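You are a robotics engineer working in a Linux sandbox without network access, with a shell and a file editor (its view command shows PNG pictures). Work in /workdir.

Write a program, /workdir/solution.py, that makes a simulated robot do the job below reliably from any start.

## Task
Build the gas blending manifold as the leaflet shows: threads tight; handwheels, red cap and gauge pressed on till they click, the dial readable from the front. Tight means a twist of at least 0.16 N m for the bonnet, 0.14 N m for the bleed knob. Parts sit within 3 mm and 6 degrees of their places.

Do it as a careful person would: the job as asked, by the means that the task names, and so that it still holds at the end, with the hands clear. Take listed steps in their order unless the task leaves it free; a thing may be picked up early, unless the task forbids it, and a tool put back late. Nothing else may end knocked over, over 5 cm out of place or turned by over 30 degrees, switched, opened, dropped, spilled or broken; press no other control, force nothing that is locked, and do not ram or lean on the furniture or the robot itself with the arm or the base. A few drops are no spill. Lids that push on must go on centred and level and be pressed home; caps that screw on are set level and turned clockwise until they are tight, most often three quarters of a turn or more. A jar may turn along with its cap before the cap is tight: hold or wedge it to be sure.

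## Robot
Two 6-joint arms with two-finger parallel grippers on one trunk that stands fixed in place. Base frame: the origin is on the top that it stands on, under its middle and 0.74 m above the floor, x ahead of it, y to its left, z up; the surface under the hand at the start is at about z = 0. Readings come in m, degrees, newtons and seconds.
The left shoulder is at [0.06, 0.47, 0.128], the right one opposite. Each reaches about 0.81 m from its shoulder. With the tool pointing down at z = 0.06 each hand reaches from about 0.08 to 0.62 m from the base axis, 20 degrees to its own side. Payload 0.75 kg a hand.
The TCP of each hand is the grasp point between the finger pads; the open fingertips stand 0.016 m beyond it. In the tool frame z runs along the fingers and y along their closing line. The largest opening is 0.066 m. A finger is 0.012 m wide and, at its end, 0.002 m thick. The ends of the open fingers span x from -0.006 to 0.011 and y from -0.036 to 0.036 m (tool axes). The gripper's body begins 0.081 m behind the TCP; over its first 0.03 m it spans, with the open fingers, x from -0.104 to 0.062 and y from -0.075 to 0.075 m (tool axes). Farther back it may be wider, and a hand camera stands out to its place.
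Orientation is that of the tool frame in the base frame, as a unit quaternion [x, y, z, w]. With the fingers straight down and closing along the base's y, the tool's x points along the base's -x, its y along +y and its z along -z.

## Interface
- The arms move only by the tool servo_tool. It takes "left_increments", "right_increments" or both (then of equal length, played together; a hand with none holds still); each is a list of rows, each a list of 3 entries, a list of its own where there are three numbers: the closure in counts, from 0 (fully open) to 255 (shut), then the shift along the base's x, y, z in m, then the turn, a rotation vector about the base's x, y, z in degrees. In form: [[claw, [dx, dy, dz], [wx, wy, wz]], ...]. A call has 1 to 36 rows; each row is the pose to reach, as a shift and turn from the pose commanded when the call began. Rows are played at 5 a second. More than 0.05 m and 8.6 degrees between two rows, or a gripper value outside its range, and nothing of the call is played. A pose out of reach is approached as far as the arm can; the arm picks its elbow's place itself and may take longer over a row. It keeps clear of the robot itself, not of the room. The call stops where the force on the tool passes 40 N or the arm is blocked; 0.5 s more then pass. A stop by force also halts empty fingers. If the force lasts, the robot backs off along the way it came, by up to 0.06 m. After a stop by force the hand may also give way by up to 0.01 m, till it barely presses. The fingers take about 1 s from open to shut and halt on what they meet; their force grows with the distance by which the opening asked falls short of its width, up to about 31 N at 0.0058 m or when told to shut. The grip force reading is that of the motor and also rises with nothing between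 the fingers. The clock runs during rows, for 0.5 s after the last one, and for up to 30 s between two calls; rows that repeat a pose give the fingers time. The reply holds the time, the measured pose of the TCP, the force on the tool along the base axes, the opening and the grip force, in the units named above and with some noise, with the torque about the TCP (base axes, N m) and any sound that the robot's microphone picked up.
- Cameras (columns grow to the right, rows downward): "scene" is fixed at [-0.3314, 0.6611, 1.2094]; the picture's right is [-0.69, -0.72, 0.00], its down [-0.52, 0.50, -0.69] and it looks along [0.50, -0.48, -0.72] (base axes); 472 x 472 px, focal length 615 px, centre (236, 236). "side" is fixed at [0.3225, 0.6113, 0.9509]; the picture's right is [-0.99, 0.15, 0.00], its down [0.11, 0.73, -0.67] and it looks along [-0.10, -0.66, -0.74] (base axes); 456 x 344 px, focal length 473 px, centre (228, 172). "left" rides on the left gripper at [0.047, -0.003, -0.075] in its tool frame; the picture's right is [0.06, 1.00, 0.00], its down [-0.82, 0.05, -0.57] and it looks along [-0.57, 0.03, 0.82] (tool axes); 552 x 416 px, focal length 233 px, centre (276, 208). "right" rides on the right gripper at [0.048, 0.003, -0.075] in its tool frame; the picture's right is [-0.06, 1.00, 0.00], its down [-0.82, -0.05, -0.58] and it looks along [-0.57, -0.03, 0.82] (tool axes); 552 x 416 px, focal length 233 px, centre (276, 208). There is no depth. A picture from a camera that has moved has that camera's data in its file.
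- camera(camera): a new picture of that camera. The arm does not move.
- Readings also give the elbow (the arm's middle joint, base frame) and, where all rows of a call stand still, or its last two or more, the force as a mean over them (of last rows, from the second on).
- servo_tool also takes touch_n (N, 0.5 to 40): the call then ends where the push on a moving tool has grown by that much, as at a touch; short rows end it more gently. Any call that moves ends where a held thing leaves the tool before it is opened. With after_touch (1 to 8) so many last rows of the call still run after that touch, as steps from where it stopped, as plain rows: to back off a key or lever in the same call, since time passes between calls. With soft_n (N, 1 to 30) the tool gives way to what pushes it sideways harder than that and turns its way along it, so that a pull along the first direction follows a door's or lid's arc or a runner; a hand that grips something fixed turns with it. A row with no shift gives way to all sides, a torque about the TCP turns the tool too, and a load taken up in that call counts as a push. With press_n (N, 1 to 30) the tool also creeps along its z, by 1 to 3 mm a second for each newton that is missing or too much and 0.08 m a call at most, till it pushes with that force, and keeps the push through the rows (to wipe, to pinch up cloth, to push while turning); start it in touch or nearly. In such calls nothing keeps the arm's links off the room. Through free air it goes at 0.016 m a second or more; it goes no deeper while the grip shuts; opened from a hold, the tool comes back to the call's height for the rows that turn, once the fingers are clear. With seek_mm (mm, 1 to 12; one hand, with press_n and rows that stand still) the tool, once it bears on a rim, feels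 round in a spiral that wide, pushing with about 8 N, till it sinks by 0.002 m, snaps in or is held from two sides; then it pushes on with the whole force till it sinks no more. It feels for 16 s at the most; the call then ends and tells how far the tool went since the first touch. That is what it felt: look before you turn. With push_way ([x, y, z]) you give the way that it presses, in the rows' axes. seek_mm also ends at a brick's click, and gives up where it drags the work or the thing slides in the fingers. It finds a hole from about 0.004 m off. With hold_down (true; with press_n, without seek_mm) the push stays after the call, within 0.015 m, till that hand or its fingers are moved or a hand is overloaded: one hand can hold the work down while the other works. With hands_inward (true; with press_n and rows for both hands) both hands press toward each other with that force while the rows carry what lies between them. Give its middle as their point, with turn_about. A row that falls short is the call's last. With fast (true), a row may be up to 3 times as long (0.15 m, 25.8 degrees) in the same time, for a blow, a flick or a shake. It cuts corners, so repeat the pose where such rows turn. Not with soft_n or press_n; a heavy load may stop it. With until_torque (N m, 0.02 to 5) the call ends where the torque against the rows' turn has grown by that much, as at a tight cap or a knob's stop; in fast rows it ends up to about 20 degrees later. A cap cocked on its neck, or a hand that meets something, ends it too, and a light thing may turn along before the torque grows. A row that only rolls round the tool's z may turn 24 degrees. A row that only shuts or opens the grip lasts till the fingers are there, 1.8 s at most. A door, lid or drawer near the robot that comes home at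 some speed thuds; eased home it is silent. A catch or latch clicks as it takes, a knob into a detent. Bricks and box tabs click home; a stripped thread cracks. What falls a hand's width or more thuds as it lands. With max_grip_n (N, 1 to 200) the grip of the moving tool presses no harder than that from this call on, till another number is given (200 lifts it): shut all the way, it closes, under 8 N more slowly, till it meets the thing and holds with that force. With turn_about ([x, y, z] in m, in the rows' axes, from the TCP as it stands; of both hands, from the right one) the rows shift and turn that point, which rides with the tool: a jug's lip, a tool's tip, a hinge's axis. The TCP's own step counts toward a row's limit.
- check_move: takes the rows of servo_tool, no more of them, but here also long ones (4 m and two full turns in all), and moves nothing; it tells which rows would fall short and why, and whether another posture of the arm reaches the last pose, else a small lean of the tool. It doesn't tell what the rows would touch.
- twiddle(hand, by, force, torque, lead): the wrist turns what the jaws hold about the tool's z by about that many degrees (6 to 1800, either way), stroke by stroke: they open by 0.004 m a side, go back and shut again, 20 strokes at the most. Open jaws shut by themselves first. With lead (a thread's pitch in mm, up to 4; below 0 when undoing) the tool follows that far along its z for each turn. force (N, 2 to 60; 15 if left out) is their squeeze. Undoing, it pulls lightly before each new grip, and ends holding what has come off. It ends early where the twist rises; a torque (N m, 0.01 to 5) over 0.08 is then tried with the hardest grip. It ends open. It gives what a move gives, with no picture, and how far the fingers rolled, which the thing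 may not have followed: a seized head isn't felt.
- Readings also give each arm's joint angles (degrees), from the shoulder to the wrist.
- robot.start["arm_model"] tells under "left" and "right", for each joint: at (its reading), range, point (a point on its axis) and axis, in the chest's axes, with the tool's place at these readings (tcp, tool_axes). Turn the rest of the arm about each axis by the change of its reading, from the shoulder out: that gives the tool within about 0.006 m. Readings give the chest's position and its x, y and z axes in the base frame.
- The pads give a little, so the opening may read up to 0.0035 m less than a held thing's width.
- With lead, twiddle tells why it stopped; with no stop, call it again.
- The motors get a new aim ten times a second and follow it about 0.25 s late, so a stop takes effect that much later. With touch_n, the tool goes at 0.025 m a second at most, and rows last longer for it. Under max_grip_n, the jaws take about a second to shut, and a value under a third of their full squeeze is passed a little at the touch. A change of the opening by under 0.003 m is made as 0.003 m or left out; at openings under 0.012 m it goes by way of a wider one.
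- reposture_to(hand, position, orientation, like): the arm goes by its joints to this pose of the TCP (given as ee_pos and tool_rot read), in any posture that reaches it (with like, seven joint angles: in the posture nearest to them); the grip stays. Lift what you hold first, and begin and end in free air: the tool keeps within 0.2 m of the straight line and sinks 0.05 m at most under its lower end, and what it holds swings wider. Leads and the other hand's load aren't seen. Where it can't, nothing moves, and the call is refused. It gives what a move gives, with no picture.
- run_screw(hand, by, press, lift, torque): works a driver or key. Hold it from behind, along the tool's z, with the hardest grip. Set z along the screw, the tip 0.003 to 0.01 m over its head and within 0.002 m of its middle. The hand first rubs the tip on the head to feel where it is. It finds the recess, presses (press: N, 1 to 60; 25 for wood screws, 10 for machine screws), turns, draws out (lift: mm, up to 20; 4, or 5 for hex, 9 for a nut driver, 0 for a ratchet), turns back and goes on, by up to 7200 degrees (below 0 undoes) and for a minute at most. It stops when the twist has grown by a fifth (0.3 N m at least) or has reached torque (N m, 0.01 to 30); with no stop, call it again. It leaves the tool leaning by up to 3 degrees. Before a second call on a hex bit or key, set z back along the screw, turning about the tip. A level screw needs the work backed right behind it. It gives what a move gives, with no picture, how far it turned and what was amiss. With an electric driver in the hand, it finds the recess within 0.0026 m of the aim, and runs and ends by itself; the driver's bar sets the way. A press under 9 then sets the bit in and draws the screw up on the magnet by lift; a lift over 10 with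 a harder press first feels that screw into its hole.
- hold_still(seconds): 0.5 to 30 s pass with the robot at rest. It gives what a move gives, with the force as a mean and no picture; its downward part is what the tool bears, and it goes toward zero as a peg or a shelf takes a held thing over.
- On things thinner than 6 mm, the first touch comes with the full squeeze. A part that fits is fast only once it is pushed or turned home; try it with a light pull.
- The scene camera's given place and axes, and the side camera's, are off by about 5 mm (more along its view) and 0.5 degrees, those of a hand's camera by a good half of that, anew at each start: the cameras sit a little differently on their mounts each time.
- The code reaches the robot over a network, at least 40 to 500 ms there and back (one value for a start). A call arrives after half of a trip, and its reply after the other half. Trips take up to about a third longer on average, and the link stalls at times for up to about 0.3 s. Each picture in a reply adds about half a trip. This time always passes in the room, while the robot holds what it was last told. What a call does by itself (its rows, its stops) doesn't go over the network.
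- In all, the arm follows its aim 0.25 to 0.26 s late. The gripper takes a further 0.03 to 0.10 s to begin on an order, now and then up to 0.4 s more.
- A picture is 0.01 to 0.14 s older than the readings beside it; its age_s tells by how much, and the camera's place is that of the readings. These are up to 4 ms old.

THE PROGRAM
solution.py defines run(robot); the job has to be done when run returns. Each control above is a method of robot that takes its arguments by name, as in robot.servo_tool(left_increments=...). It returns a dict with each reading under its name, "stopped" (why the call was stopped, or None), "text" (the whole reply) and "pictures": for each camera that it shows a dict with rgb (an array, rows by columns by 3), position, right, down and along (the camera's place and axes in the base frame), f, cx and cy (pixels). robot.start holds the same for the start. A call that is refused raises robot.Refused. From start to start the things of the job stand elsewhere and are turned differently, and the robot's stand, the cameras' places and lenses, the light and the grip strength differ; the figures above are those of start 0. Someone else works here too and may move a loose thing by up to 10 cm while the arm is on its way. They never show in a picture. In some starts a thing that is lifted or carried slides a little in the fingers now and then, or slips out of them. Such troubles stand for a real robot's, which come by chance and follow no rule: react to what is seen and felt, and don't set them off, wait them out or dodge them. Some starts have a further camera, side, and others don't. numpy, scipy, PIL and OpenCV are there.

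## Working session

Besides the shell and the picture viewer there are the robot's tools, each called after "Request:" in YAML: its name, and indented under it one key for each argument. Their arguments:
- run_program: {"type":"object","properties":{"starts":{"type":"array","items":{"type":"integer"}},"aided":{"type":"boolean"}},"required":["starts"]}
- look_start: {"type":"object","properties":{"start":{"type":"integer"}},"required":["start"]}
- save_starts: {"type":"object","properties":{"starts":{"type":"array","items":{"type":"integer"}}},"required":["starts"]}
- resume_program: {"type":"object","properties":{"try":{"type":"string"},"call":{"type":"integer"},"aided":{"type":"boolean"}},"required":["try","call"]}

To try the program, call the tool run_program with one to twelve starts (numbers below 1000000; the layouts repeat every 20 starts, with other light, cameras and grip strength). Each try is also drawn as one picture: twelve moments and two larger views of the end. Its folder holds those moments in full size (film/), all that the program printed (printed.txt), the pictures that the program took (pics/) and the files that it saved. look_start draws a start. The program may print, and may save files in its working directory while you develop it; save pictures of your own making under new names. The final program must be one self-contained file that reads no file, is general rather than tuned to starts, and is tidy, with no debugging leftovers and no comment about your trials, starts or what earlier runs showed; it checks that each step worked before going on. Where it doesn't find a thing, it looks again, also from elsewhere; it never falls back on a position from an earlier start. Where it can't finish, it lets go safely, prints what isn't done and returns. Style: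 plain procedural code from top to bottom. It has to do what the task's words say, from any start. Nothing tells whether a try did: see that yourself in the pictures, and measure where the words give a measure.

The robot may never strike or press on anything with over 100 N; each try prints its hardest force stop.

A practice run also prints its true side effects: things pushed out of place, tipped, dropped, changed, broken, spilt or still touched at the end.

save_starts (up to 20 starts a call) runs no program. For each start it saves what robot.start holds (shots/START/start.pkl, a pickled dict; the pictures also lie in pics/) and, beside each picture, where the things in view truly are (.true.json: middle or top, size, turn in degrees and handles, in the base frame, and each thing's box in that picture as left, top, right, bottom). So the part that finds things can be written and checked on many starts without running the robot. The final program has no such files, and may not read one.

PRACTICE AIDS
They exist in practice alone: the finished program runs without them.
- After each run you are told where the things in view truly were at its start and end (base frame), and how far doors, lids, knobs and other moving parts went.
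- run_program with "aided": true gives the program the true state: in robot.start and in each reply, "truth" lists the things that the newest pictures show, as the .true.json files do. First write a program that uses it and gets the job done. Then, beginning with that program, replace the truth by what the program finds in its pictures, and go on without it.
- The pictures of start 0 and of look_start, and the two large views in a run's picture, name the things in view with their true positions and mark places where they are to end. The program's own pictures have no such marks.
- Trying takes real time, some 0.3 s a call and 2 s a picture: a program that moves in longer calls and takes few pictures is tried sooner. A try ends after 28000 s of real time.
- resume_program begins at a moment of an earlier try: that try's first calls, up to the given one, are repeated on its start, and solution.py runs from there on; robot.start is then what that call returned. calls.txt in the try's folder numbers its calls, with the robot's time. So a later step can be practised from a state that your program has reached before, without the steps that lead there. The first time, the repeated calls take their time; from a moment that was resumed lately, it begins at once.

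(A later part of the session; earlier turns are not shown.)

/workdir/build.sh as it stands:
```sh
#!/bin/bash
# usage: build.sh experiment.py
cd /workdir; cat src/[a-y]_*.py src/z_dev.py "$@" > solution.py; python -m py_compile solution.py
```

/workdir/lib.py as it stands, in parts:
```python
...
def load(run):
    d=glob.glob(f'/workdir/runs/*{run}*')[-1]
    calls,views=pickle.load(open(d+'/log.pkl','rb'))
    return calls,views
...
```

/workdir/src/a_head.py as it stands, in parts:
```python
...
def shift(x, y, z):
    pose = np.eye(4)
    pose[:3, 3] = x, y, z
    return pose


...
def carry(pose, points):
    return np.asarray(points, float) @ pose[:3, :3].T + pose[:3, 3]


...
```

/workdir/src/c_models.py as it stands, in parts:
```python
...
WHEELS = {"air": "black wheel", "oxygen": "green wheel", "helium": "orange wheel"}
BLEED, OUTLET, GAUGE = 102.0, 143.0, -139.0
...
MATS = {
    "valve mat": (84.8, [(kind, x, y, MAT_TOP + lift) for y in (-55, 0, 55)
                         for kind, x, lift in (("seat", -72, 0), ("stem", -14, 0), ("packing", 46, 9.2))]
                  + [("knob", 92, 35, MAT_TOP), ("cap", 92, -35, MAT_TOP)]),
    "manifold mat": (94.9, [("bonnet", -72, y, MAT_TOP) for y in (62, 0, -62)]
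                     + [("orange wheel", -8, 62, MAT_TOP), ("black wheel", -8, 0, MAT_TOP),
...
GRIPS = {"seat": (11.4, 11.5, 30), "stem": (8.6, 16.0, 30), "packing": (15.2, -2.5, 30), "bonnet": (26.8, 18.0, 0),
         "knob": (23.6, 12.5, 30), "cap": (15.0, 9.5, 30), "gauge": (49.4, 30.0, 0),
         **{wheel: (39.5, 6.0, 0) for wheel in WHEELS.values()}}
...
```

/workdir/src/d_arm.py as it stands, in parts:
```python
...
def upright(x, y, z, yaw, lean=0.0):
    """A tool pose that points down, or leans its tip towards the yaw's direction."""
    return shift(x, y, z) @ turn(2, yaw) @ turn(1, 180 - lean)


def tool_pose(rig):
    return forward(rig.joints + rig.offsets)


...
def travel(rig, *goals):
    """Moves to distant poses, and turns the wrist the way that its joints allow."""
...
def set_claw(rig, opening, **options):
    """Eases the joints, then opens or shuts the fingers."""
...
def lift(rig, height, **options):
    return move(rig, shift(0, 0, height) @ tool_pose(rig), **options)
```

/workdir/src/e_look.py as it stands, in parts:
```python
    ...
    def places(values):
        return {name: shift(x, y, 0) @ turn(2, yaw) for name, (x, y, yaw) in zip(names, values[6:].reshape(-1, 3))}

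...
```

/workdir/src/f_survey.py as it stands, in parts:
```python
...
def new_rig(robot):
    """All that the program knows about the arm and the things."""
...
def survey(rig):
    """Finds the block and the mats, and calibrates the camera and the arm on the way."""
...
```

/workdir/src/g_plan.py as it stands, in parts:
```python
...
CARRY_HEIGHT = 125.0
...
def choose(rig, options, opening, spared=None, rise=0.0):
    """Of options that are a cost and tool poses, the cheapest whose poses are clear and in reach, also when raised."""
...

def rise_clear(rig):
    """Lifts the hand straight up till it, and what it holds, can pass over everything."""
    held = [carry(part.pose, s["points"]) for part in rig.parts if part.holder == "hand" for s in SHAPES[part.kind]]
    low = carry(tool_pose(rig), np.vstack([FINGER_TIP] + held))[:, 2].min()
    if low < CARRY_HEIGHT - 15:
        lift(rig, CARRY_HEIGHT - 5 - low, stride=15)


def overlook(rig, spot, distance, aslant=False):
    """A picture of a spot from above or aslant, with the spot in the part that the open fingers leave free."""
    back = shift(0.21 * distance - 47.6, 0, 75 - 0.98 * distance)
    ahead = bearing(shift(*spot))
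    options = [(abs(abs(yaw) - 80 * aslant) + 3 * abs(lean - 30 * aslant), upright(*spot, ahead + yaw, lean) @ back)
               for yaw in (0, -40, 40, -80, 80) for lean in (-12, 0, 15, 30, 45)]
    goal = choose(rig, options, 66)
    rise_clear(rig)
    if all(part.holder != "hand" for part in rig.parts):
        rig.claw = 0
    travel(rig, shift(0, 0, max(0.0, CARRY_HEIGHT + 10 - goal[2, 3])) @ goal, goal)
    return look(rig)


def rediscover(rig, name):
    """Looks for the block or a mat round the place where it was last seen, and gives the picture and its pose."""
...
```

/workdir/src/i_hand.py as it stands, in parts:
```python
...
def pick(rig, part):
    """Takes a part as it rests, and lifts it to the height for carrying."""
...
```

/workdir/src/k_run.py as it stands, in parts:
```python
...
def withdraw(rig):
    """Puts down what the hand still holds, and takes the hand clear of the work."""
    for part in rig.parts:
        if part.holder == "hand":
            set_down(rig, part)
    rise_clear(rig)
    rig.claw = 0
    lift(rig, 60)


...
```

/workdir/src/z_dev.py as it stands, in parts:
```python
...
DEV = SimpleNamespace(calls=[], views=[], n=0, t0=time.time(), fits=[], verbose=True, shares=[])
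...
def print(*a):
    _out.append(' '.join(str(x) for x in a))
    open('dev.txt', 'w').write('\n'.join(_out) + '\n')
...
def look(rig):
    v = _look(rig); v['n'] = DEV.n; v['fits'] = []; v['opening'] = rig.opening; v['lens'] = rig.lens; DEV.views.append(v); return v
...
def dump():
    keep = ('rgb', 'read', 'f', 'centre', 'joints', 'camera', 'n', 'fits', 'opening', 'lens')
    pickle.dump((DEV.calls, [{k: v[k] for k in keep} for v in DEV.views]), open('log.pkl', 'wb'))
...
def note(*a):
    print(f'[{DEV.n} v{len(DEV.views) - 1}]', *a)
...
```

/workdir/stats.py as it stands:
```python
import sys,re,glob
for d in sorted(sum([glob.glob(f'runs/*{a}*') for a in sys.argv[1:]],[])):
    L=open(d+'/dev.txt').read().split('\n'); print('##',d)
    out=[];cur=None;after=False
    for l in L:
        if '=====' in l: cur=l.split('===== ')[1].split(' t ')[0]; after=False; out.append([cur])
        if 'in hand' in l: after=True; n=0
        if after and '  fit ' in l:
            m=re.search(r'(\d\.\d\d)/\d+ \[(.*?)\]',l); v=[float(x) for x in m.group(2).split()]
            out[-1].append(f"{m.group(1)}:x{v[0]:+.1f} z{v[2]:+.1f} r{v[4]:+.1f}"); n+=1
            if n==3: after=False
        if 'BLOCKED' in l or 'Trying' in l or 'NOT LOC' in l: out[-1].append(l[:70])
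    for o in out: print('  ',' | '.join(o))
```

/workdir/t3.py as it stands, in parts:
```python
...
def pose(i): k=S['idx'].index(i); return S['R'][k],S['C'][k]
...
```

```bash
cd /workdir && for s in 19 4; do echo "#### $s"; grep -v '  down\|push\|turned\|tighten' runs/026_start$s/dev.txt | cut -c1-230 | sed -n '/===== gauge/,$p' | head -90; done; for s in 17 18 11; do cat runs/026_start$s/shares.txt | cut -c1-1500; echo; done
```

```text
#### 19
[12 v5] ===== gauge -139.0 t 23.9
[12 v5]   chose 0 of which risk 0 at [ 379.49 -530.14  178.  ] yaw -11 lean 0 [-11.  -6. 106.   0.  80.  -0.]
[14 v6] sight manifold mat 0.85/415 [ 1.03 -0.23  0.55 -0.13 -0.34  0.02]
[14 v6]   chose 0 of which risk 0 at [ 385.29 -527.57   54.  ] yaw 91 lean 0 [ -10.    4.  120.    0.   56. -101.]
[16 v7] sight manifold mat 0.81/419 [ 0.17  0.39  0.07  0.24 -0.15 -0.1 ]
[16 v7]   fit gauge 0.91/292 [-0.02 -0.01 -0.    0.09 -0.1  -0.  ] 0
[18 v8] sight manifold mat 0.83/328 [-0.07  0.05  0.26  0.19 -0.13  0.03]
[18 v8]   fit gauge 0.88/289 [-0.03 -0.01 -0.05 -0.18 -0.05 -0.  ] 0
[19 v8]    at [ 0.29  1.55 -0.71  0.04  0.17 -0.3 ]
[20] t=39.3 closed pos [ 385.54 -525.82   53.  ] F [2.26, -0.4, -0.36] M [-0.05, 0.19, -0.01] w 48.2 32.9 
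[21 v9]   fit gauge 0.76/287 [-0.23 -0.01  0.01 -0.    0.    0.  ] -90
[21 v9] in hand [-1.63 -0.01  1.22  0.   -0.04  0.23] 89.77257609132084
[22 v9]   chose 45 of which risk 0 at [ 338.95 -364.85   97.28] yaw 100 lean 0 [ 21.  -6. 122.  -0.  63. -80.]
[24 v10] sight block 0.85/379 [-0.29 -0.22  0.71 -0.06 -0.09  0.06]
[24 v10]   fit gauge 0.75/287 [ 0.04 -0.01 -0.01  0.    0.01  0.  ] -90
[26 v11] sight block 0.86/471 [ 0.09  0.19  0.43 -0.04 -0.09  0.06]
[26 v11]   fit gauge 0.69/287 [ 0.02 -0.   -0.04  0.   -0.04  0.  ] -90
[34 v11] PASSED gauge 0 [-0.56  0.1  52.42]
[35 v12]   fit gauge 0.65/287 [-0.03 -0.    0.02  0.    0.13  0.  ] -90
[43 v13] sight block 0.82/824 [-0.3  -0.54 -0.02  0.33 -0.2  -0.14]
[43 v13]   fit gauge 0.80/292 [-0.04 -0.13  0.17  0.22 -0.18 -0.  ] 0
checkpoint gauge-139 call 43
[43 v13] ===== knob 102.0 t 65.2
[43 v13]   chose 45 of which risk 0 at [377.92  43.61 170.94] yaw 58 lean 15 [58. 48. 27.  0. 90. -0.]
[45 v14] sight valve mat 0.80/626 [ 0.61  1.01 -0.19  0.18 -0.1  -0.08]
[45 v14]   chose 0 of which risk 0 at [402.25  82.94  36.86] yaw 58 lean 30 [58. 47. 58. -0. 45.  0.]
[47 v15] sight valve mat 0.51/314 [ 0.32  0.02 -0.25  0.35 -0.13  0.26]
Mishap: the knob is not where it was.
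[50 v16]   chose 90 of which risk 0 at [389.34  61.62 101.34] yaw 58 lean 30 [58. 38. 63.  0. 49. -0.]
[52 v17] sight valve mat 0.79/318 [ 0.01  0.19 -0.06  0.3  -0.15 -0.04]
[52 v17]   fit knob 0.05/151 [-0.23 -0.04 -0.   -0.01 -0.   -0.  ] 
[52 v17]   chose 45 of which risk 0 at [369.22  29.14 198.63] yaw 58 lean 15 [58. 43. 31.  0. 91. -0.]
[55 v18]   spotted [(0.88, [395.0, 62.0], 180), (0.87, [395.0, 62.0], 180), (0.84, [392.0, 58.0], 0), (0.84, [392.0, 58.0], 0), (0.58, [387.0, 48.0], 90), (0.58, [387.0, 48.0], 90)]
[55 v18]   chose 45 of which risk 0 at [390.81  55.15  96.86] yaw 58 lean 15 [58. 50. 36.  0. 78.  0.]
Mishap: a pose is out of reach.
[57 v19]   chose 90 of which risk 0 at [389.35  61.82 101.34] yaw 58 lean 30 [58. 38. 63.  0. 49. -0.]
[59 v20] sight valve mat 0.79/314 [ 0.03 -0.09 -0.07  0.34 -0.12 -0.01]
[59 v20]   fit knob 0.04/151 [-0.22  0.02 -0.   -0.01  0.   -0.  ] 
[59 v20]   chose 45 of which risk 0 at [369.22  29.14 198.63] yaw 58 lean 15 [58. 43. 31.  0. 91. -0.]
[62 v21]   spotted [(0.89, [395.0, 62.0], 180), (0.89, [395.0, 62.0], 180), (0.83, [392.0, 58.0], 0), (0.83, [392.0, 58.0], 0), (0.57, [387.0, 48.0], 90), (0.57, [387.0, 48.0], 90)]
[62 v21]   chose 45 of which risk 0 at [390.64  55.2   96.87] yaw 58 lean 15 [58. 50. 36. -0. 78.  0.]
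Mishap: a pose is out of reach.
[64 v22]   chose 90 of which risk 0 at [389.38  61.72 101.34] yaw 58 lean 30 [58. 38. 63. -0. 49.  0.]
[66 v23] sight valve mat 0.79/332 [-0.06 -0.05  0.09  0.32 -0.14 -0.  ]
[66 v23]   fit knob 0.04/152 [-0.04 -0.15 -0.   -0.    0.   -0.  ] 
[66 v23]   chose 45 of which risk 0 at [369.22  29.14 198.63] yaw 58 lean 15 [58. 43. 31.  0. 91. -0.]
[69 v24]   spotted [(0.87, [395.0, 62.0], 180), (0.87, [395.0, 62.0], 180), (0.82, [392.0, 58.0], 0), (0.82, [392.0, 58.0], 0), (0.59, [387.0, 47.0], 90), (0.59, [387.0, 47.0], 90)]
[69 v24]   chose 45 of which risk 0 at [390.77  55.38  96.85] yaw 58 lean 15 [58. 50. 36. -0. 78.  0.]
Mishap: a pose is out of reach.
[71 v25]   chose 90 of which risk 0 at [389.32  61.67 101.34] yaw 58 lean 30 [58. 38. 63.  0. 49. -0.]
[73 v26] sight valve mat 0.78/305 [-0.09  0.29 -0.08  0.32 -0.12  0.05]
[73 v26]   fit knob 0.06/151 [ 0.02 -0.01  0.    0.    0.01 -0.  ] 
[73 v26]   chose 45 of which risk 0 at [369.22  29.14 198.63] yaw 58 lean 15 [58. 43. 31.  0. 91. -0.]
[76 v27]   spotted [(0.88, [395.0, 62.0], 180), (0.88, [395.0, 62.0], 180), (0.84, [392.0, 58.0], 0), (0.84, [392.0, 58.0], 0), (0.6, [390.0, 47.0], 90), (0.59, [387.0, 48.0], 90)]
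[76 v27]   chose 45 of which risk 0 at [390.8   55.22  96.87] yaw 58 lean 15 [58. 50. 36.  0. 78. -0.]
Mishap: a pose is out of reach.
[78 v28]   chose 90 of which risk 0 at [389.24  61.95 101.34] yaw 58 lean 30 [58. 38. 63.  0. 49. -0.]
[80 v29] sight valve mat 0.79/330 [ 0.07 -0.28 -0.17  0.32 -0.14 -0.07]
[80 v29]   fit knob 0.04/152 [-0.01  0.14  0.    0.   -0.01 -0.  ] 
[80 v29]   chose 45 of which risk 0 at [369.22  29.14 198.63] yaw 58 lean 15 [58. 43. 31.  0. 91. -0.]
[83 v30]   spotted [(0.88, [395.0, 62.0], 180), (0.88, [395.0, 62.0], 180), (0.83, [392.0, 58.0], 0), (0.83, [392.0, 58.0], 0), (0.57, [582.0, -7.0], 90), (0.53, [527.0, -57.0], 0)]
[83 v30]   chose 45 of which risk 0 at [390.56  55.29  96.87] yaw 58 lean 15 [58. 50. 36.  0. 78. -0.]
Mishap: a pose is out of reach.
[85 v31]   chose 90 of which risk 0 at [389.3   61.67 101.34] yaw 58 lean 30 [58. 38. 63.  0. 49. -0.]
[87 v32] sight valve mat 0.79/329 [-0.    0.07  0.19  0.36 -0.14  0.08]
[87 v32]   fit knob 0.05/151 [ 0.08 -0.02  0.    0.   -0.   -0.  ] 
[87 v32]   chose 45 of which risk 0 at [369.22  29.14 198.63] yaw 58 lean 15 [58. 43. 31.  0. 91. -0.]
[90 v33]   spotted [(0.85, [395.0, 62.0], 180), (0.85, [395.0, 62.0], 180), (0.83, [392.0, 58.0], 0), (0.82, [392.0, 58.0], 0), (0.6, [387.0, 46.0], 90), (0.58, [387.0, 47.0], 90)]
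[90 v33]   chose 45 of which risk 0 at [390.82  55.13  96.86] yaw 58 lean 15 [58. 50. 36.  0. 78. -0.]
Mishap: a pose is out of reach.
[92 v34]   chose 90 of which risk 0 at [389.3   61.74 101.34] yaw 58 lean 30 [58. 38. 63.  0. 49.  0.]
[94 v35] sight valve mat 0.78/321 [-0.13  0.06  0.05  0.32 -0.11 -0.01]
[94 v35]   fit knob 0.06/151 [-0.03  0.08  0.   -0.   -0.01 -0.  ] 
[94 v35]   chose 45 of which risk 0 at [369.22  29.14 198.63] yaw 58 lean 15 [58. 43. 31.  0. 91. -0.]
[97 v36]   spotted [(0.85, [395.0, 62.0], 180), (0.85, [395.0, 62.0], 180), (0.82, [392.0, 58.0], 0), (0.82, [392.0, 58.0], 0), (0.57, [582.0, -7.0], 90), (0.53, [527.0, -57.0], 0)]
[97 v36]   chose 45 of which risk 0 at [390.43  55.44  96.86] yaw 58 lean 15 [58. 50. 36.  0. 78.  0.]
Mishap: a pose is out of reach.
Giving up: the knob could not be mounted.
The hand could not be taken clear: a pose is out of reach.
Not done: bleed knob, red cap.
[99 v37] END 214.3 ['the knob is not where it was.', 'a pose is out of reach.', 'a pose is out of reach.', 'a pose is out of reach.', 'a pose is out of reach.', 'a pose is out of reach.', 'a pose is out of reach.', 'a pose is out 
#### 4
[12 v5] ===== gauge -139.0 t 25.4
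[12 v5]   chose 0 of which risk 0 at [ 384.34 -530.25  178.  ] yaw -11 lean 0 [-11.  -5. 105.   0.  80.  -0.]
[14 v6] sight manifold mat 0.85/399 [ 1.01 -0.24  0.51 -0.22 -0.24  0.04]
[14 v6]   chose 0 of which risk 0 at [ 390.12 -527.69   54.  ] yaw 91 lean 0 [ -10.    5.  119.    0.   56. -101.]
[16 v7] sight manifold mat 0.78/391 [ 0.36  0.42 -0.33  0.16 -0.25 -0.06]
[16 v7]   fit gauge 0.87/292 [-0.02  0.   -0.    0.12 -0.04 -0.  ] 0
[18 v8] sight manifold mat 0.80/324 [-0.17  0.13 -0.12  0.15 -0.31  0.16]
[18 v8]   fit gauge 0.86/289 [-0.03  0.01 -0.03 -0.11  0.01 -0.  ] 0
[19 v8]    at [-1.05  0.03  0.35  0.14  0.01 -0.29]
[20] t=42.7 closed pos [ 388.47 -527.32   54.2 ] F [0.52, 0.12, 0.12] M [0.1, -0.04, -0.06] w 48.4 29.5 
[21 v9]   fit gauge 0.72/287 [-0.16 -0.01  0.   -0.    0.01 -0.  ] -89
[21 v9] in hand [-0.22 -0.   -0.34 -0.    0.15  0.29] 89.71052646930508
[22 v9]   chose 45 of which risk 0 at [ 347.85 -379.28   98.85] yaw 91 lean 0 [ 17.  -5. 122.   0.  64. -74.]
[24 v10] sight block 0.85/382 [-0.01 -0.59  0.48 -0.24 -0.34  0.05]
[24 v10]   fit gauge 0.69/287 [ 0.02 -0.    0.05 -0.    0.08  0.  ] -89
[26 v11] sight block 0.86/459 [-0.12 -0.08  0.49 -0.24 -0.18  0.06]
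[26 v11]   fit gauge 0.67/285 [ 0.04 -0.   -0.08 -0.   -0.09  0.  ] -89
[35 v11] PASSED gauge 0 [-0.32  0.51 52.19]
[36 v12]   fit gauge 0.61/285 [ 0.01 -0.   -0.06 -0.    0.04  0.  ] -89
[44 v13] sight block 0.82/819 [-0.37 -0.33 -0.22  0.13 -0.42 -0.13]
[44 v13]   fit gauge 0.78/292 [ 0.01 -0.13  0.15  0.43 -0.25  0.  ] 0
checkpoint gauge-139 call 44
[44 v13] ===== knob 102.0 t 73.6
[44 v13]   chose 90 of which risk 0 at [361.75   9.7  152.77] yaw 58 lean 30 [58. 23. 78.  0. 49. -0.]
[46 v14] sight valve mat 0.75/686 [ 0.21  1.16  0.65  0.3  -0.23 -0.04]
[46 v14]   chose 0 of which risk 0 at [407.53  83.29  36.86] yaw 58 lean 30 [58. 48. 57. -0. 46.  0.]
[48 v15] NOT LOCATED valve mat 0.46/253
[48 v15]   fit knob 0.08/151 [-0.01  0.19  0.    0.01  0.   -0.  ] 
Mishap: the knob is not where it was.
[51 v16]   chose 90 of which risk 0 at [394.17  62.03 101.34] yaw 58 lean 30 [58. 38. 62. -0. 50.  0.]
[53 v17] sight valve mat 0.80/261 [-0.47  0.38  0.03  0.28 -0.15  0.19]
[53 v17]   fit knob 0.06/152 [-0.23  0.04 -0.   -0.    0.    0.  ] 
[53 v17]   chose 45 of which risk 0 at [373.85  29.67 198.63] yaw 58 lean 15 [58. 44. 28. -0. 93.  0.]
[56 v18]   spotted [(0.85, [396.0, 64.0], 180), (0.85, [396.0, 64.0], 180), (0.81, [394.0, 61.0], 0), (0.81, [394.0, 61.0], 0), (0.57, [517.0, -20.0], 0), (0.54, [564.0, 84.0], 90)]
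[56 v18]   chose 45 of which risk 0 at [392.    57.74  96.88] yaw 58 lean 15 [58. 52. 34.  0. 79. -0.]
Mishap: a pose is out of reach.
[58 v19]   chose 90 of which risk 0 at [393.73  62.4  101.34] yaw 58 lean 30 [58. 38. 62.  0. 50. -0.]
[60 v20] sight valve mat 0.79/298 [ 0.42 -0.4   0.06  0.32 -0.14  0.01]
[60 v20]   fit knob 0.06/151 [-0.36 -0.05 -0.   -0.    0.01 -0.  ] 
[60 v20]   chose 45 of which risk 0 at [373.85  29.67 198.63] yaw 58 lean 15 [58. 44. 28. -0. 93.  0.]
[63 v21]   spotted [(0.87, [396.0, 64.0], 180), (0.87, [396.0, 64.0], 180), (0.77, [394.0, 61.0], 0), (0.77, [394.0, 61.0], 0), (0.59, [517.0, -20.0], 0), (0.58, [566.0, 38.0], 90)]
[63 v21]   chose 45 of which risk 0 at [391.76  57.73  96.88] yaw 58 lean 15 [58. 52. 34.  0. 79. -0.]
Mishap: a pose is out of reach.
[65 v22]   chose 90 of which risk 0 at [394.13  62.02 101.34] yaw 58 lean 30 [58. 38. 62.  0. 50. -0.]
[67 v23] sight valve mat 0.77/303 [-0.11  0.25  0.02  0.34 -0.14  0.01]
[67 v23]   fit knob 0.07/152 [-0.34 -0.02 -0.   -0.01  0.    0.  ] 
[67 v23]   chose 45 of which risk 0 at [373.85  29.67 198.63] yaw 58 lean 15 [58. 44. 28. -0. 93.  0.]
[70 v24]   spotted [(0.87, [396.0, 64.0], 180), (0.86, [396.0, 64.0], 180), (0.81, [394.0, 61.0], 0), (0.81, [394.0, 61.0], 0), (0.59, [517.0, -20.0], 0), (0.56, [574.0, 86.0], 90)]
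[70 v24]   chose 45 of which risk 0 at [391.96  58.01  96.86] yaw 58 lean 15 [58. 52. 34. -0. 79.  0.]
Mishap: a pose is out of reach.
[72 v25]   chose 90 of which risk 0 at [394.03  62.26 101.34] yaw 58 lean 30 [58. 38. 62.  0. 50. -0.]
[74 v26] sight valve mat 0.78/294 [-0.07 -0.04  0.17  0.34 -0.12  0.03]
[74 v26]   fit knob 0.05/152 [-0.26  0.24  0.    0.    0.01 -0.  ] 
[74 v26]   chose 45 of which risk 0 at [373.85  29.67 198.63] yaw 58 lean 15 [58. 44. 28. -0. 93.  0.]
[77 v27]   spotted [(0.89, [396.0, 64.0], 180), (0.89, [396.0, 64.0], 180), (0.79, [394.0, 61.0], 0), (0.79, [394.0, 61.0], 0), (0.71, [587.0, 89.0], 90), (0.57, [518.0, -20.0], 0)]
[77 v27]   chose 45 of which risk 0 at [392.06  58.01  96.86] yaw 58 lean 15 [58. 52. 34. -0. 80.  0.]
Mishap: a pose is out of reach.
[79 v28]   chose 90 of which risk 0 at [393.96  62.23 101.34] yaw 58 lean 30 [58. 38. 62.  0. 50. -0.]
[81 v29] sight valve mat 0.77/284 [-0.    0.01  0.13  0.32 -0.13 -0.02]
[81 v29]   fit knob 0.07/152 [-0.29 -0.16 -0.    0.    0.01  0.  ] 
[81 v29]   chose 45 of which risk 0 at [373.85  29.67 198.63] yaw 58 lean 15 [58. 44. 28. -0. 93.  0.]
[84 v30]   spotted [(0.86, [396.0, 64.0], 180), (0.86, [396.0, 64.0], 180), (0.78, [394.0, 61.0], 0), (0.78, [394.0, 61.0], 0), (0.71, [582.0, 87.0], 90), (0.58, [568.0, 83.0], 90)]
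[84 v30]   chose 45 of which risk 0 at [391.92  57.52  96.88] yaw 58 lean 15 [58. 52. 34.  0. 79. -0.]
Mishap: a pose is out of reach.
[86 v31]   chose 90 of which risk 0 at [393.96  62.24 101.34] yaw 58 lean 30 [58. 38. 62.  0. 50.  0.]
[88 v32] sight valve mat 0.79/290 [ 0.13  0.03  0.05  0.29 -0.16 -0.03]
[88 v32]   fit knob 0.07/152 [-0.7   0.17 -0.   -0.    0.01 -0.  ] 
[88 v32]   chose 45 of which risk 0 at [373.85  29.67 198.63] yaw 58 lean 15 [58. 44. 28. -0. 93.  0.]
[91 v33]   spotted [(0.86, [396.0, 64.0], 180), (0.86, [396.0, 65.0], 180), (0.79, [394.0, 61.0], 0), (0.79, [394.0, 61.0], 0), (0.58, [517.0, -20.0], 0), (0.58, [567.0, 38.0], 90)]
[91 v33]   chose 45 of which risk 0 at [391.94  58.    96.88] yaw 58 lean 15 [58. 52. 34.  0. 79.  0.]
Mishap: a pose is out of reach.
[93 v34]   chose 90 of which risk 0 at [394.09  62.27 101.34] yaw 58 lean 30 [58. 38. 62.  0. 50.  0.]
[95 v35] sight valve mat 0.77/272 [-0.07 -0.15  0.09  0.3  -0.11  0.08]
[95 v35]   fit knob 0.06/152 [-0.3   0.08 -0.   -0.01 -0.    0.  ] 
[95 v35]   chose 45 of which risk 0 at [373.85  29.67 198.63] yaw 58 lean 15 [58. 44. 28. -0. 93.  0.]
[98 v36]   spotted [(0.84, [396.0, 64.0], 180), (0.83, [396.0, 64.0], 180), (0.78, [394.0, 61.0], 0), (0.78, [394.0, 61.0], 0), (0.7, [588.0, 89.0], 90), (0.58, [517.0, -20.0], 0)]
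[98 v36]   chose 45 of which risk 0 at [391.87  57.89  96.86] yaw 58 lean 15 [58. 52. 34. -0. 79.  0.]
Mishap: a pose is out of reach.
Giving up: the knob could not be mounted.
The hand could not be taken clear: a pose is out of reach.
Not done: bleed knob, red cap.
[100 v37] END 228.7 ['the knob is not where it was.', 'a pose is out of reach.', 'a pose is out of reach.', 'a pose is out of reach.', 'a pose is out of reach.', 'a pose is out of reach.', 'a pose is out of reach.', 'a pose is out
[(6, 'black wheel', 0.78), (6, 'green wheel', 0.74), (6, 'gauge', 0.86), (7, 'bonnet', 0.8), (7, 'black wheel', 0.69), (7, 'gauge', 0.94), (8, 'black wheel', 0.7), (8, 'gauge', 0.89), (14, 'stem', 0.79), (14, 'packing', 0.84), (14, 'seat', 0.58), (14, 'stem', 0.84), (14, 'packing', 0.77), (14, 'knob', 0.83), (14, 'cap', 0.91), (15, 'packing', 0.8), (15, 'knob', 0.84), (16, 'packing', 0.78), (16, 'packing', 0.74), (16, 'knob', 0.79), (24, 'stem', 0.62), (24, 'packing', 0.75), (24, 'seat', 0.74), (24, 'stem', 0.72), (24, 'packing', 0.72), (24, 'seat', 0.58), (24, 'stem', 0.81), (24, 'packing', 0.54), (24, 'cap', 0.97), (25, 'packing', 0.83), (25, 'packing', 0.79), (25, 'packing', 0.8), (25, 'cap', 0.84), (26, 'packing', 0.71), (26, 'packing', 0.79), (26, 'cap', 0.85)]

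[(6, 'black wheel', 0.78), (6, 'green wheel', 0.73), (6, 'gauge', 0.88), (7, 'bonnet', 0.81), (7, 'black wheel', 0.67), (7, 'gauge', 0.93), (8, 'black wheel', 0.67), (8, 'gauge', 0.88), (14, 'packing', 0.78), (14, 'stem', 0.72), (14, 'packing', 0.71), (14, 'knob', 0.87), (14, 'cap', 0.97), (15, 'packing', 0.79), (15, 'knob', 0.83), (16, 'packing', 0.8), (16, 'knob', 0.81), (24, 'packing', 0.75), (24, 'seat', 0.7), (24, 'stem', 0.71), (24, 'packing', 0.71), (24, 'seat', 0.55), (24, 'stem', 0.83), (24, 'packing', 0.52), (24, 'cap', 0.97), (25, 'packing', 0.81), (25, 'packing', 0.78), (25, 'cap', 0.73), (26, 'packing', 0.76), (26, 'packing', 0.8), (26, 'cap', 0.86)]

[(6, 'black wheel', 0.81), (6, 'green wheel', 0.73), (6, 'gauge', 0.87), (7, 'bonnet', 0.78), (7, 'black wheel', 0.67), (7, 'gauge', 0.94), (8, 'black wheel', 0.73), (8, 'gauge', 0.87), (14, 'stem', 0.8), (14, 'packing', 0.85), (14, 'seat', 0.61), (14, 'stem', 0.85), (14, 'packing', 0.78), (14, 'knob', 0.81), (14, 'cap', 0.94), (15, 'packing', 0.81), (15, 'knob', 0.82), (16, 'packing', 0.73), (16, 'knob', 0.78), (24, 'packing', 0.74), (24, 'seat', 0.74), (24, 'stem', 0.73), (24, 'packing', 0.7), (24, 'seat', 0.58), (24, 'stem', 0.88), (24, 'packing', 0.59), (24, 'cap', 0.97), (25, 'packing', 0.81), (25, 'packing', 0.8), (25, 'cap', 0.8), (26, 'packing', 0.73), (26, 'packing', 0.83), (26, 'cap', 0.79)]
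```

```bash
cd /workdir && grep -l "left the tool\|slipped" runs/*/dev.txt; grep -h "left the tool\|slipped" runs/*/dev.txt | cut -c1-150; ls runs | tr '\n' ' '; for r in 020 021 022 023 024 026; do python stats.py ${r}_ 2>/dev/null | grep '##\|z-[1-9]\|x[-+][1-9]\|Trying' | cut -c1-170; done
```

```text
runs/020_start2/dev.txt
runs/025_start17/dev.txt
runs/025_start19/dev.txt
[42 v11]   push 32 [-18.3  -14.83  39.45   1.25   7.91  23.59] [8.04, 6.57, 16.69] 0.0 stopped in row 3 (right hand): the held thing left the tool; th
Trying again: the arm was stopped: stopped in row 10 (right hand): the held thing left the tool; the commanded pose is now the measured one.
Trying again: the gauge slipped out of the fingers.
Trying again: the arm was stopped: stopped in row 6 (right hand): the held thing left the tool; the commanded pose is now the measured one.
Trying again: the gauge slipped out of the fingers.
002_start0 003_start0 004_start0 005_start1 005_start10 005_start13 005_start2 005_start5 005_start9 006_start1 006_start2 007_start1 007_start2 007_start7 008_start7 009_start7 010_start1 010_start2 011_start1 012_start1 013_start1 014_start1 015_start1 016_start1 017_start1 018_start3 018_start4 019_start4 020_start1 020_start2 020_start3 021_start0 021_start2 021_start3 021_start4 021_start5 021_start6 021_start7 021_start8 022_start2 022_start6 023_start4 023_start5 024_start11 024_start12 024_start14 024_start4 025_start15 025_start16 025_start17 025_start18 025_start19 026_start11 026_start17 026_start18 026_start19 026_start4 ## runs/020_start1
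## runs/020_start2
## runs/020_start3
   cap 143.0 | 0.47:x+0.0 z+0.9 r-0.1 | 0.40:x-0.1 z+0.8 r-0.1 | 0.00:x+0.1 z-5.4 r+0.1
## runs/021_start0
   stem 48.0 | 0.81:x-0.1 z+0.5 r+0.5 | 0.80:x-0.1 z+0.4 r+0.4 | 0.74:x+0.1 z-1.2 r-0.3
   green wheel -15.0 | 0.69:x-0.0 z-0.3 r+0.5 | 0.69:x-0.1 z-0.2 r+0.7 | 0.70:x-0.0 z-1.1 r+0.8
   orange wheel -78.0 | 0.68:x-0.0 z-0.4 r+0.8 | 0.69:x-0.1 z-0.4 r+0.9 | 0.72:x+0.1 z-2.0 r+0.3
## runs/021_start2
   stem 48.0 | 0.55:x-0.1 z-0.4 r+0.3 | 0.58:x-0.3 z-1.1 r+0.4 | 0.64:x-0.5 z-0.7 r+0.6
   stem -15.0 | 0.67:x-0.3 z-0.4 r+0.5 | 0.73:x-0.3 z-0.3 r+0.7 | 0.66:x-0.4 z-1.1 r+0.3
   green wheel -15.0 | 0.68:x-0.2 z+0.1 r+0.5 | 0.69:x-0.2 z+0.1 r+0.4 | 0.71:x+0.2 z-1.1 r+0.7
   orange wheel -78.0 | 0.69:x-0.1 z-0.0 r+0.6 | 0.69:x-0.1 z-0.0 r+0.6 | 0.72:x-0.2 z-2.0 r+0.1
## runs/021_start3
   packing -78.0 | 0.56:x-0.1 z-1.1 r-0.1 | 0.57:x-0.1 z-1.1 r-0.1 | 0.68:x+0.1 z+0.9 r-0.4
   bonnet -78.0 | 0.70:x-0.5 z-1.5 r-0.8 | 0.71:x-0.5 z-1.5 r-0.7 | [499 v82] BLOCKED bonnet 60.44708607472144 | 0.73:x-0.4 z-1.6 r-1.2
   green wheel -15.0 | 0.63:x-0.6 z-3.1 r-0.8 | 0.62:x-0.5 z-3.1 r-0.9 | [618 v98] BLOCKED green wheel 86.44072729268956 | 0.67:x-0.7 z-3.2 r-0.5 | [633 v101] BLOCKED gre
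   orange wheel -78.0 | 0.69:x-0.1 z+0.1 r+0.2 | 0.68:x-0.1 z+0.2 r+0.2 | 0.71:x+0.0 z-1.1 r+0.2
## runs/021_start4
## runs/021_start5
   green wheel -15.0 | 0.68:x-0.2 z+0.1 r+0.5 | 0.67:x-0.2 z+0.2 r+0.4 | 0.72:x-0.3 z-1.1 r+0.2
## runs/021_start6
   stem -15.0 | 0.67:x-0.2 z-0.1 r+0.5 | 0.69:x-0.1 z-0.1 r+0.4 | 0.64:x-0.3 z-1.3 r+0.2
   stem -78.0 | 0.53:x-0.1 z+0.3 r+0.3 | 0.68:x-0.2 z-0.2 r+0.5 | 0.68:x-0.1 z-1.1 r+0.5
## runs/021_start7
   orange wheel -78.0 | 0.68:x-0.1 z+0.0 r+0.4 | 0.68:x-0.1 z+0.0 r+0.4 | 0.71:x-0.1 z-1.5 r+0.1
## runs/021_start8
   orange wheel -78.0 | 0.70:x+0.1 z-0.5 r+0.6 | 0.69:x+0.0 z-0.4 r+0.6 | 0.71:x+0.4 z-1.3 r+0.9
## runs/022_start2
## runs/023_start4
   bonnet 48.0 | 0.90:x+0.1 z-2.1 r+1.3 | 0.88:x+0.1 z-0.2 r+0.2 | 0.73:x-0.2 z+0.0 r+0.4
## runs/023_start5
   cap 143.0 | Trying again: the cap is not where it was. | 0.82:x-0.1 z-0.2 r-0.5
   gauge -139.0 | 0.75:x-0.1 z+0.3 r+0.1 | 0.73:x+0.0 z-0.1 r-0.0 | 0.66:x-0.1 z+0.0 r+0.2 | [399 v68] END 679.3 ['Trying again: the cap is not where it was.'] blo
## runs/024_start11
   packing -78.0 | 0.83:x+0.0 z-1.3 r-0.4 | 0.79:x+0.0 z-0.1 r+0.3 | 0.53:x-0.0 z-0.0 r-0.1
## runs/024_start12
## runs/024_start14
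## runs/024_start4
   seat -15.0 | 0.81:x+0.1 z+0.3 r-0.9 | 0.57:x-0.1 z-0.0 r-0.2 | 0.31:x-0.1 z-5.3 r-0.1
   seat -78.0 | 0.75:x+0.0 z+0.3 r-0.8 | 0.52:x-0.1 z+0.1 r-0.1 | 0.30:x-0.1 z-5.5 r+0.2
   stem 48.0 | 0.85:x-0.1 z-1.1 r-0.8 | 0.82:x+0.1 z-0.1 r-0.3 | 0.86:x-0.1 z-0.0 r+0.3
   packing -78.0 | 0.81:x+0.0 z-2.2 r-0.9 | 0.79:x+0.0 z-0.2 r+0.6 | 0.56:x-0.0 z+0.2 r-0.7
## runs/026_start11
## runs/026_start17
## runs/026_start18
## runs/026_start19
## runs/026_start4
```

```bash
cd /workdir && ls shots/0 shots/0/pics 2>/dev/null | head -20; python - <<'EOF'
import json,glob
f=glob.glob('/workdir/shots/0/**/*right*.true.json',recursive=True)+glob.glob('/workdir/shots/0/**/*side*.true.json',recursive=True)
d=json.load(open(f[0])); print(type(d)); 
t=d if isinstance(d,list) else d.get('things',d)
print(json.dumps(t)[:1200])
EOF
grep -n "truth" x*.py | head
```

```text
shots/0:
pics
start.pkl

shots/0/pics:
000_left.json
000_left.png
000_left.true.json
000_right.json
000_right.png
000_right.true.json
000_scene.json
000_scene.png
000_scene.true.json
000_side.json
000_side.png
000_side.true.json
<class 'dict'>
[{"name": "manifold block", "centre": [0.324, -0.256, 0.033], "size": [0.336, 0.096, 0.065], "yaw": -90.0, "tilt": 0, "foot_top_z": [0.0, 0.065], "box": [203, 76, 424, 143]}, {"name": "valve seat", "centre": [0.248, 0.1, 0.017], "size": [0.012, 0.012, 0.019], "yaw": -90.0, "tilt": 0, "foot_top_z": [0.008, 0.027]}, {"name": "valve stem", "centre": [0.306, 0.1, 0.024], "size": [0.014, 0.014, 0.033], "yaw": -90.0, "tilt": 0, "foot_top_z": [0.008, 0.041], "box": [531, 92, 552, 103]}, {"name": "stem packing", "centre": [0.366, 0.1, 0.02], "size": [0.015, 0.015, 0.005], "yaw": -90.0, "tilt": 0, "foot_top_z": [0.017, 0.022], "box": [512, 131, 525, 141]}, {"name": "valve seat",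 "centre": [0.248, 0.045, 0.017], "size": [0.012, 0.012, 0.019], "yaw": -90.0, "tilt": 0, "foot_top_z": [0.008, 0.027], "box": [515, 48, 535, 59]}, {"name": "valve stem", "centre": [0.306, 0.045, 0.024], "size": [0.014, 0.014, 0.033], "yaw": -90.0, "tilt": 0, "foot_top_z": [0.008, 0.041], "box": [496, 93, 519, 103]}, {"name": "stem packing", "centre": [0.366, 0.045, 0.02], "size": [0.015, 0.015, 0.005], "yaw": -90.0, "tilt": 0, "foot_top_z": [0.017, 0.022], "box": [480, 132, 492, 142]}, {"name": "valve seat", "centre
x8.py:6:    print(truth(rig, 'knob'))
x8.py:11:        set_claw(rig, 0); print('shut', P(), rig.opening, truth(rig, 'knob'))
x8.py:14:            print('  turned', rig.joints[5], P(), r['right_contact_force'], r['right_moment'], extra(r), truth(rig, 'knob'))
x9.py:20:            note(truth(rig, kind.split()[0], 'scene'))
xlib.py:81:def truth(rig, word):
xlib.py:83:    return [{k: v for k, v in t.items() if k not in ('box', 'size')} for t in r.get('truth', []) if word in str(t)]
```

```bash
cd /workdir && python - <<'EOF'
p='src/g_plan.py'; s=open(p).read()
old=s[s.index('    options = [(abs(abs(yaw) - 80 * aslant)'):s.index('    return look(rig)\n\n\ndef rediscover')]
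new='''    goals = [(abs(abs(yaw) - 80 * aslant) + 3 * abs(lean - 30 * aslant), upright(*spot, ahead + yaw, lean) @ back)
             for yaw in (0, -40, 40, -80, 80) for lean in (-12, 0, 15, 30, 45)]
    goal = choose(rig, [(cost, goal, raised(goal)) for cost, goal in goals], 66)
    rise_clear(rig)
    if all(part.holder != "hand" for part in rig.parts):
        rig.claw = 0
    travel(rig, raised(goal), goal)
'''
s=s.replace(old,new)
s=s.replace('''def rise_clear(rig):''','''def raised(pose):
    """The pose over a tool pose from which the empty hand can pass over everything."""
    return shift(0, 0, max(0.0, CARRY_HEIGHT + 10 - pose[2, 3])) @ pose


def rise_clear(rig):''')
open(p,'w').write(s)
p='src/k_run.py'; s=open(p).read()
s=s.replace("    lift(rig, 60)\n","    travel(rig, upright(300, -250, 260, 0))\n")
open(p,'w').write(s)
EOF
cat > x14.py <<'EOF'
import copy
NAMES = {'seat': 'valve seat', 'stem': 'valve stem', 'packing': 'stem packing', 'bonnet': 'bonnet', 'knob': 'bleed knob', 'cap': 'cap', 'gauge': 'gauge', **{w: w.replace('wheel', 'handwheel') for w in WHEELS.values()}}
def true_pose(rig, part, reply):
    known = [carry(rig.places[o.holder] @ o.pose, (0, 0, 10))[:2] for o in rig.parts if o.kind == part.kind and o is not part and o.holder in rig.places]
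    for t in reply.get('truth', []):
        if NAMES[part.kind] in t['name'] and all(np.linalg.norm(np.array(t['centre'][:2]) * 1000 - k) > 12 for k in known):
            return t
def main(robot):
    rig = new_rig(robot)
    rnd = np.random.default_rng(int(abs(robot.start['pictures']['scene']['position'][0]) * 1e6))
    survey(rig)
    data = []
    for kind in ['gauge', 'knob', 'cap', 'green wheel', 'bonnet', 'packing', 'stem', 'seat', 'black wheel', 'bonnet', 'stem', 'seat']:
        part = next((p for p in rig.parts if p.kind == kind and p.holder in MATS and not p.stray), None)
        if part is None: continue
        try:
            note('=====', kind)
            rise_clear(rig)
            try:
                pick(rig, part)
            except Trouble as e:
                note('pick failed', e)
                if part.holder is not None or any(p.holder is None for p in rig.parts):
                    for p in rig.parts:
                        if p.holder is None: p.holder = 'gone'
                set_claw(rig, 66); rise_clear(rig); continue
            y = dict(gauge=GAUGE, knob=BLEED, cap=OUTLET).get(kind, -15)
            way = (carry(rig.places['block'], (0, y, 0)) - tool_pose(rig)[:3, 3]) * (1, 1, 0)
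            if rnd.random() < 0.5:
                lift(rig, -rnd.uniform(0, 60))
            else:
                travel(rig, shift(*way * rnd.uniform(0.1, 0.7)) @ tool_pose(rig))
            at = tool_pose(rig)[:3, 3]
            set_claw(rig, GRIPS[kind][0] + 8)
            part.holder = 'gone'
            robot.hold_still(seconds=1.5)
            t = None
            for dx, dy in (0, 0), (100, 0), (-100, 0), (0, 120), (0, -120):
                try: overlook(rig, at * (1, 1, 0) + (dx, dy, 0), 290)
                except OutOfReach: continue
                t = true_pose(rig, part, DEV.calls[-1][2])
                if t: break
            note('DROPPED', kind, 'from', at, t)
            if not t: continue
            first, point, views = len(DEV.views) - 1, np.array(t['centre']) * 1000, []
            for aslant in False, True:
                try: overlook(rig, point, 160, aslant); views.append(len(DEV.views) - 1)
                except OutOfReach: note('no view')
            data.append(dict(kind=kind, at=at, truth=t, views=[first] + views, index=rig.parts.index(part) if False else [p is part for p in rig.parts].index(True), parts=copy.deepcopy(rig.parts), places=dict(rig.places)))
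            pickle.dump(data, open('drops.pkl', 'wb')); dump()
        except Trouble as e:
            note('TROUBLE', e); set_claw(rig, 66); rise_clear(rig)
            if part.holder == 'hand': part.holder = 'gone'
    note('END', len(data), rig.reply['t'])
EOF
./build.sh x14.py
```

```text
(no output)
```

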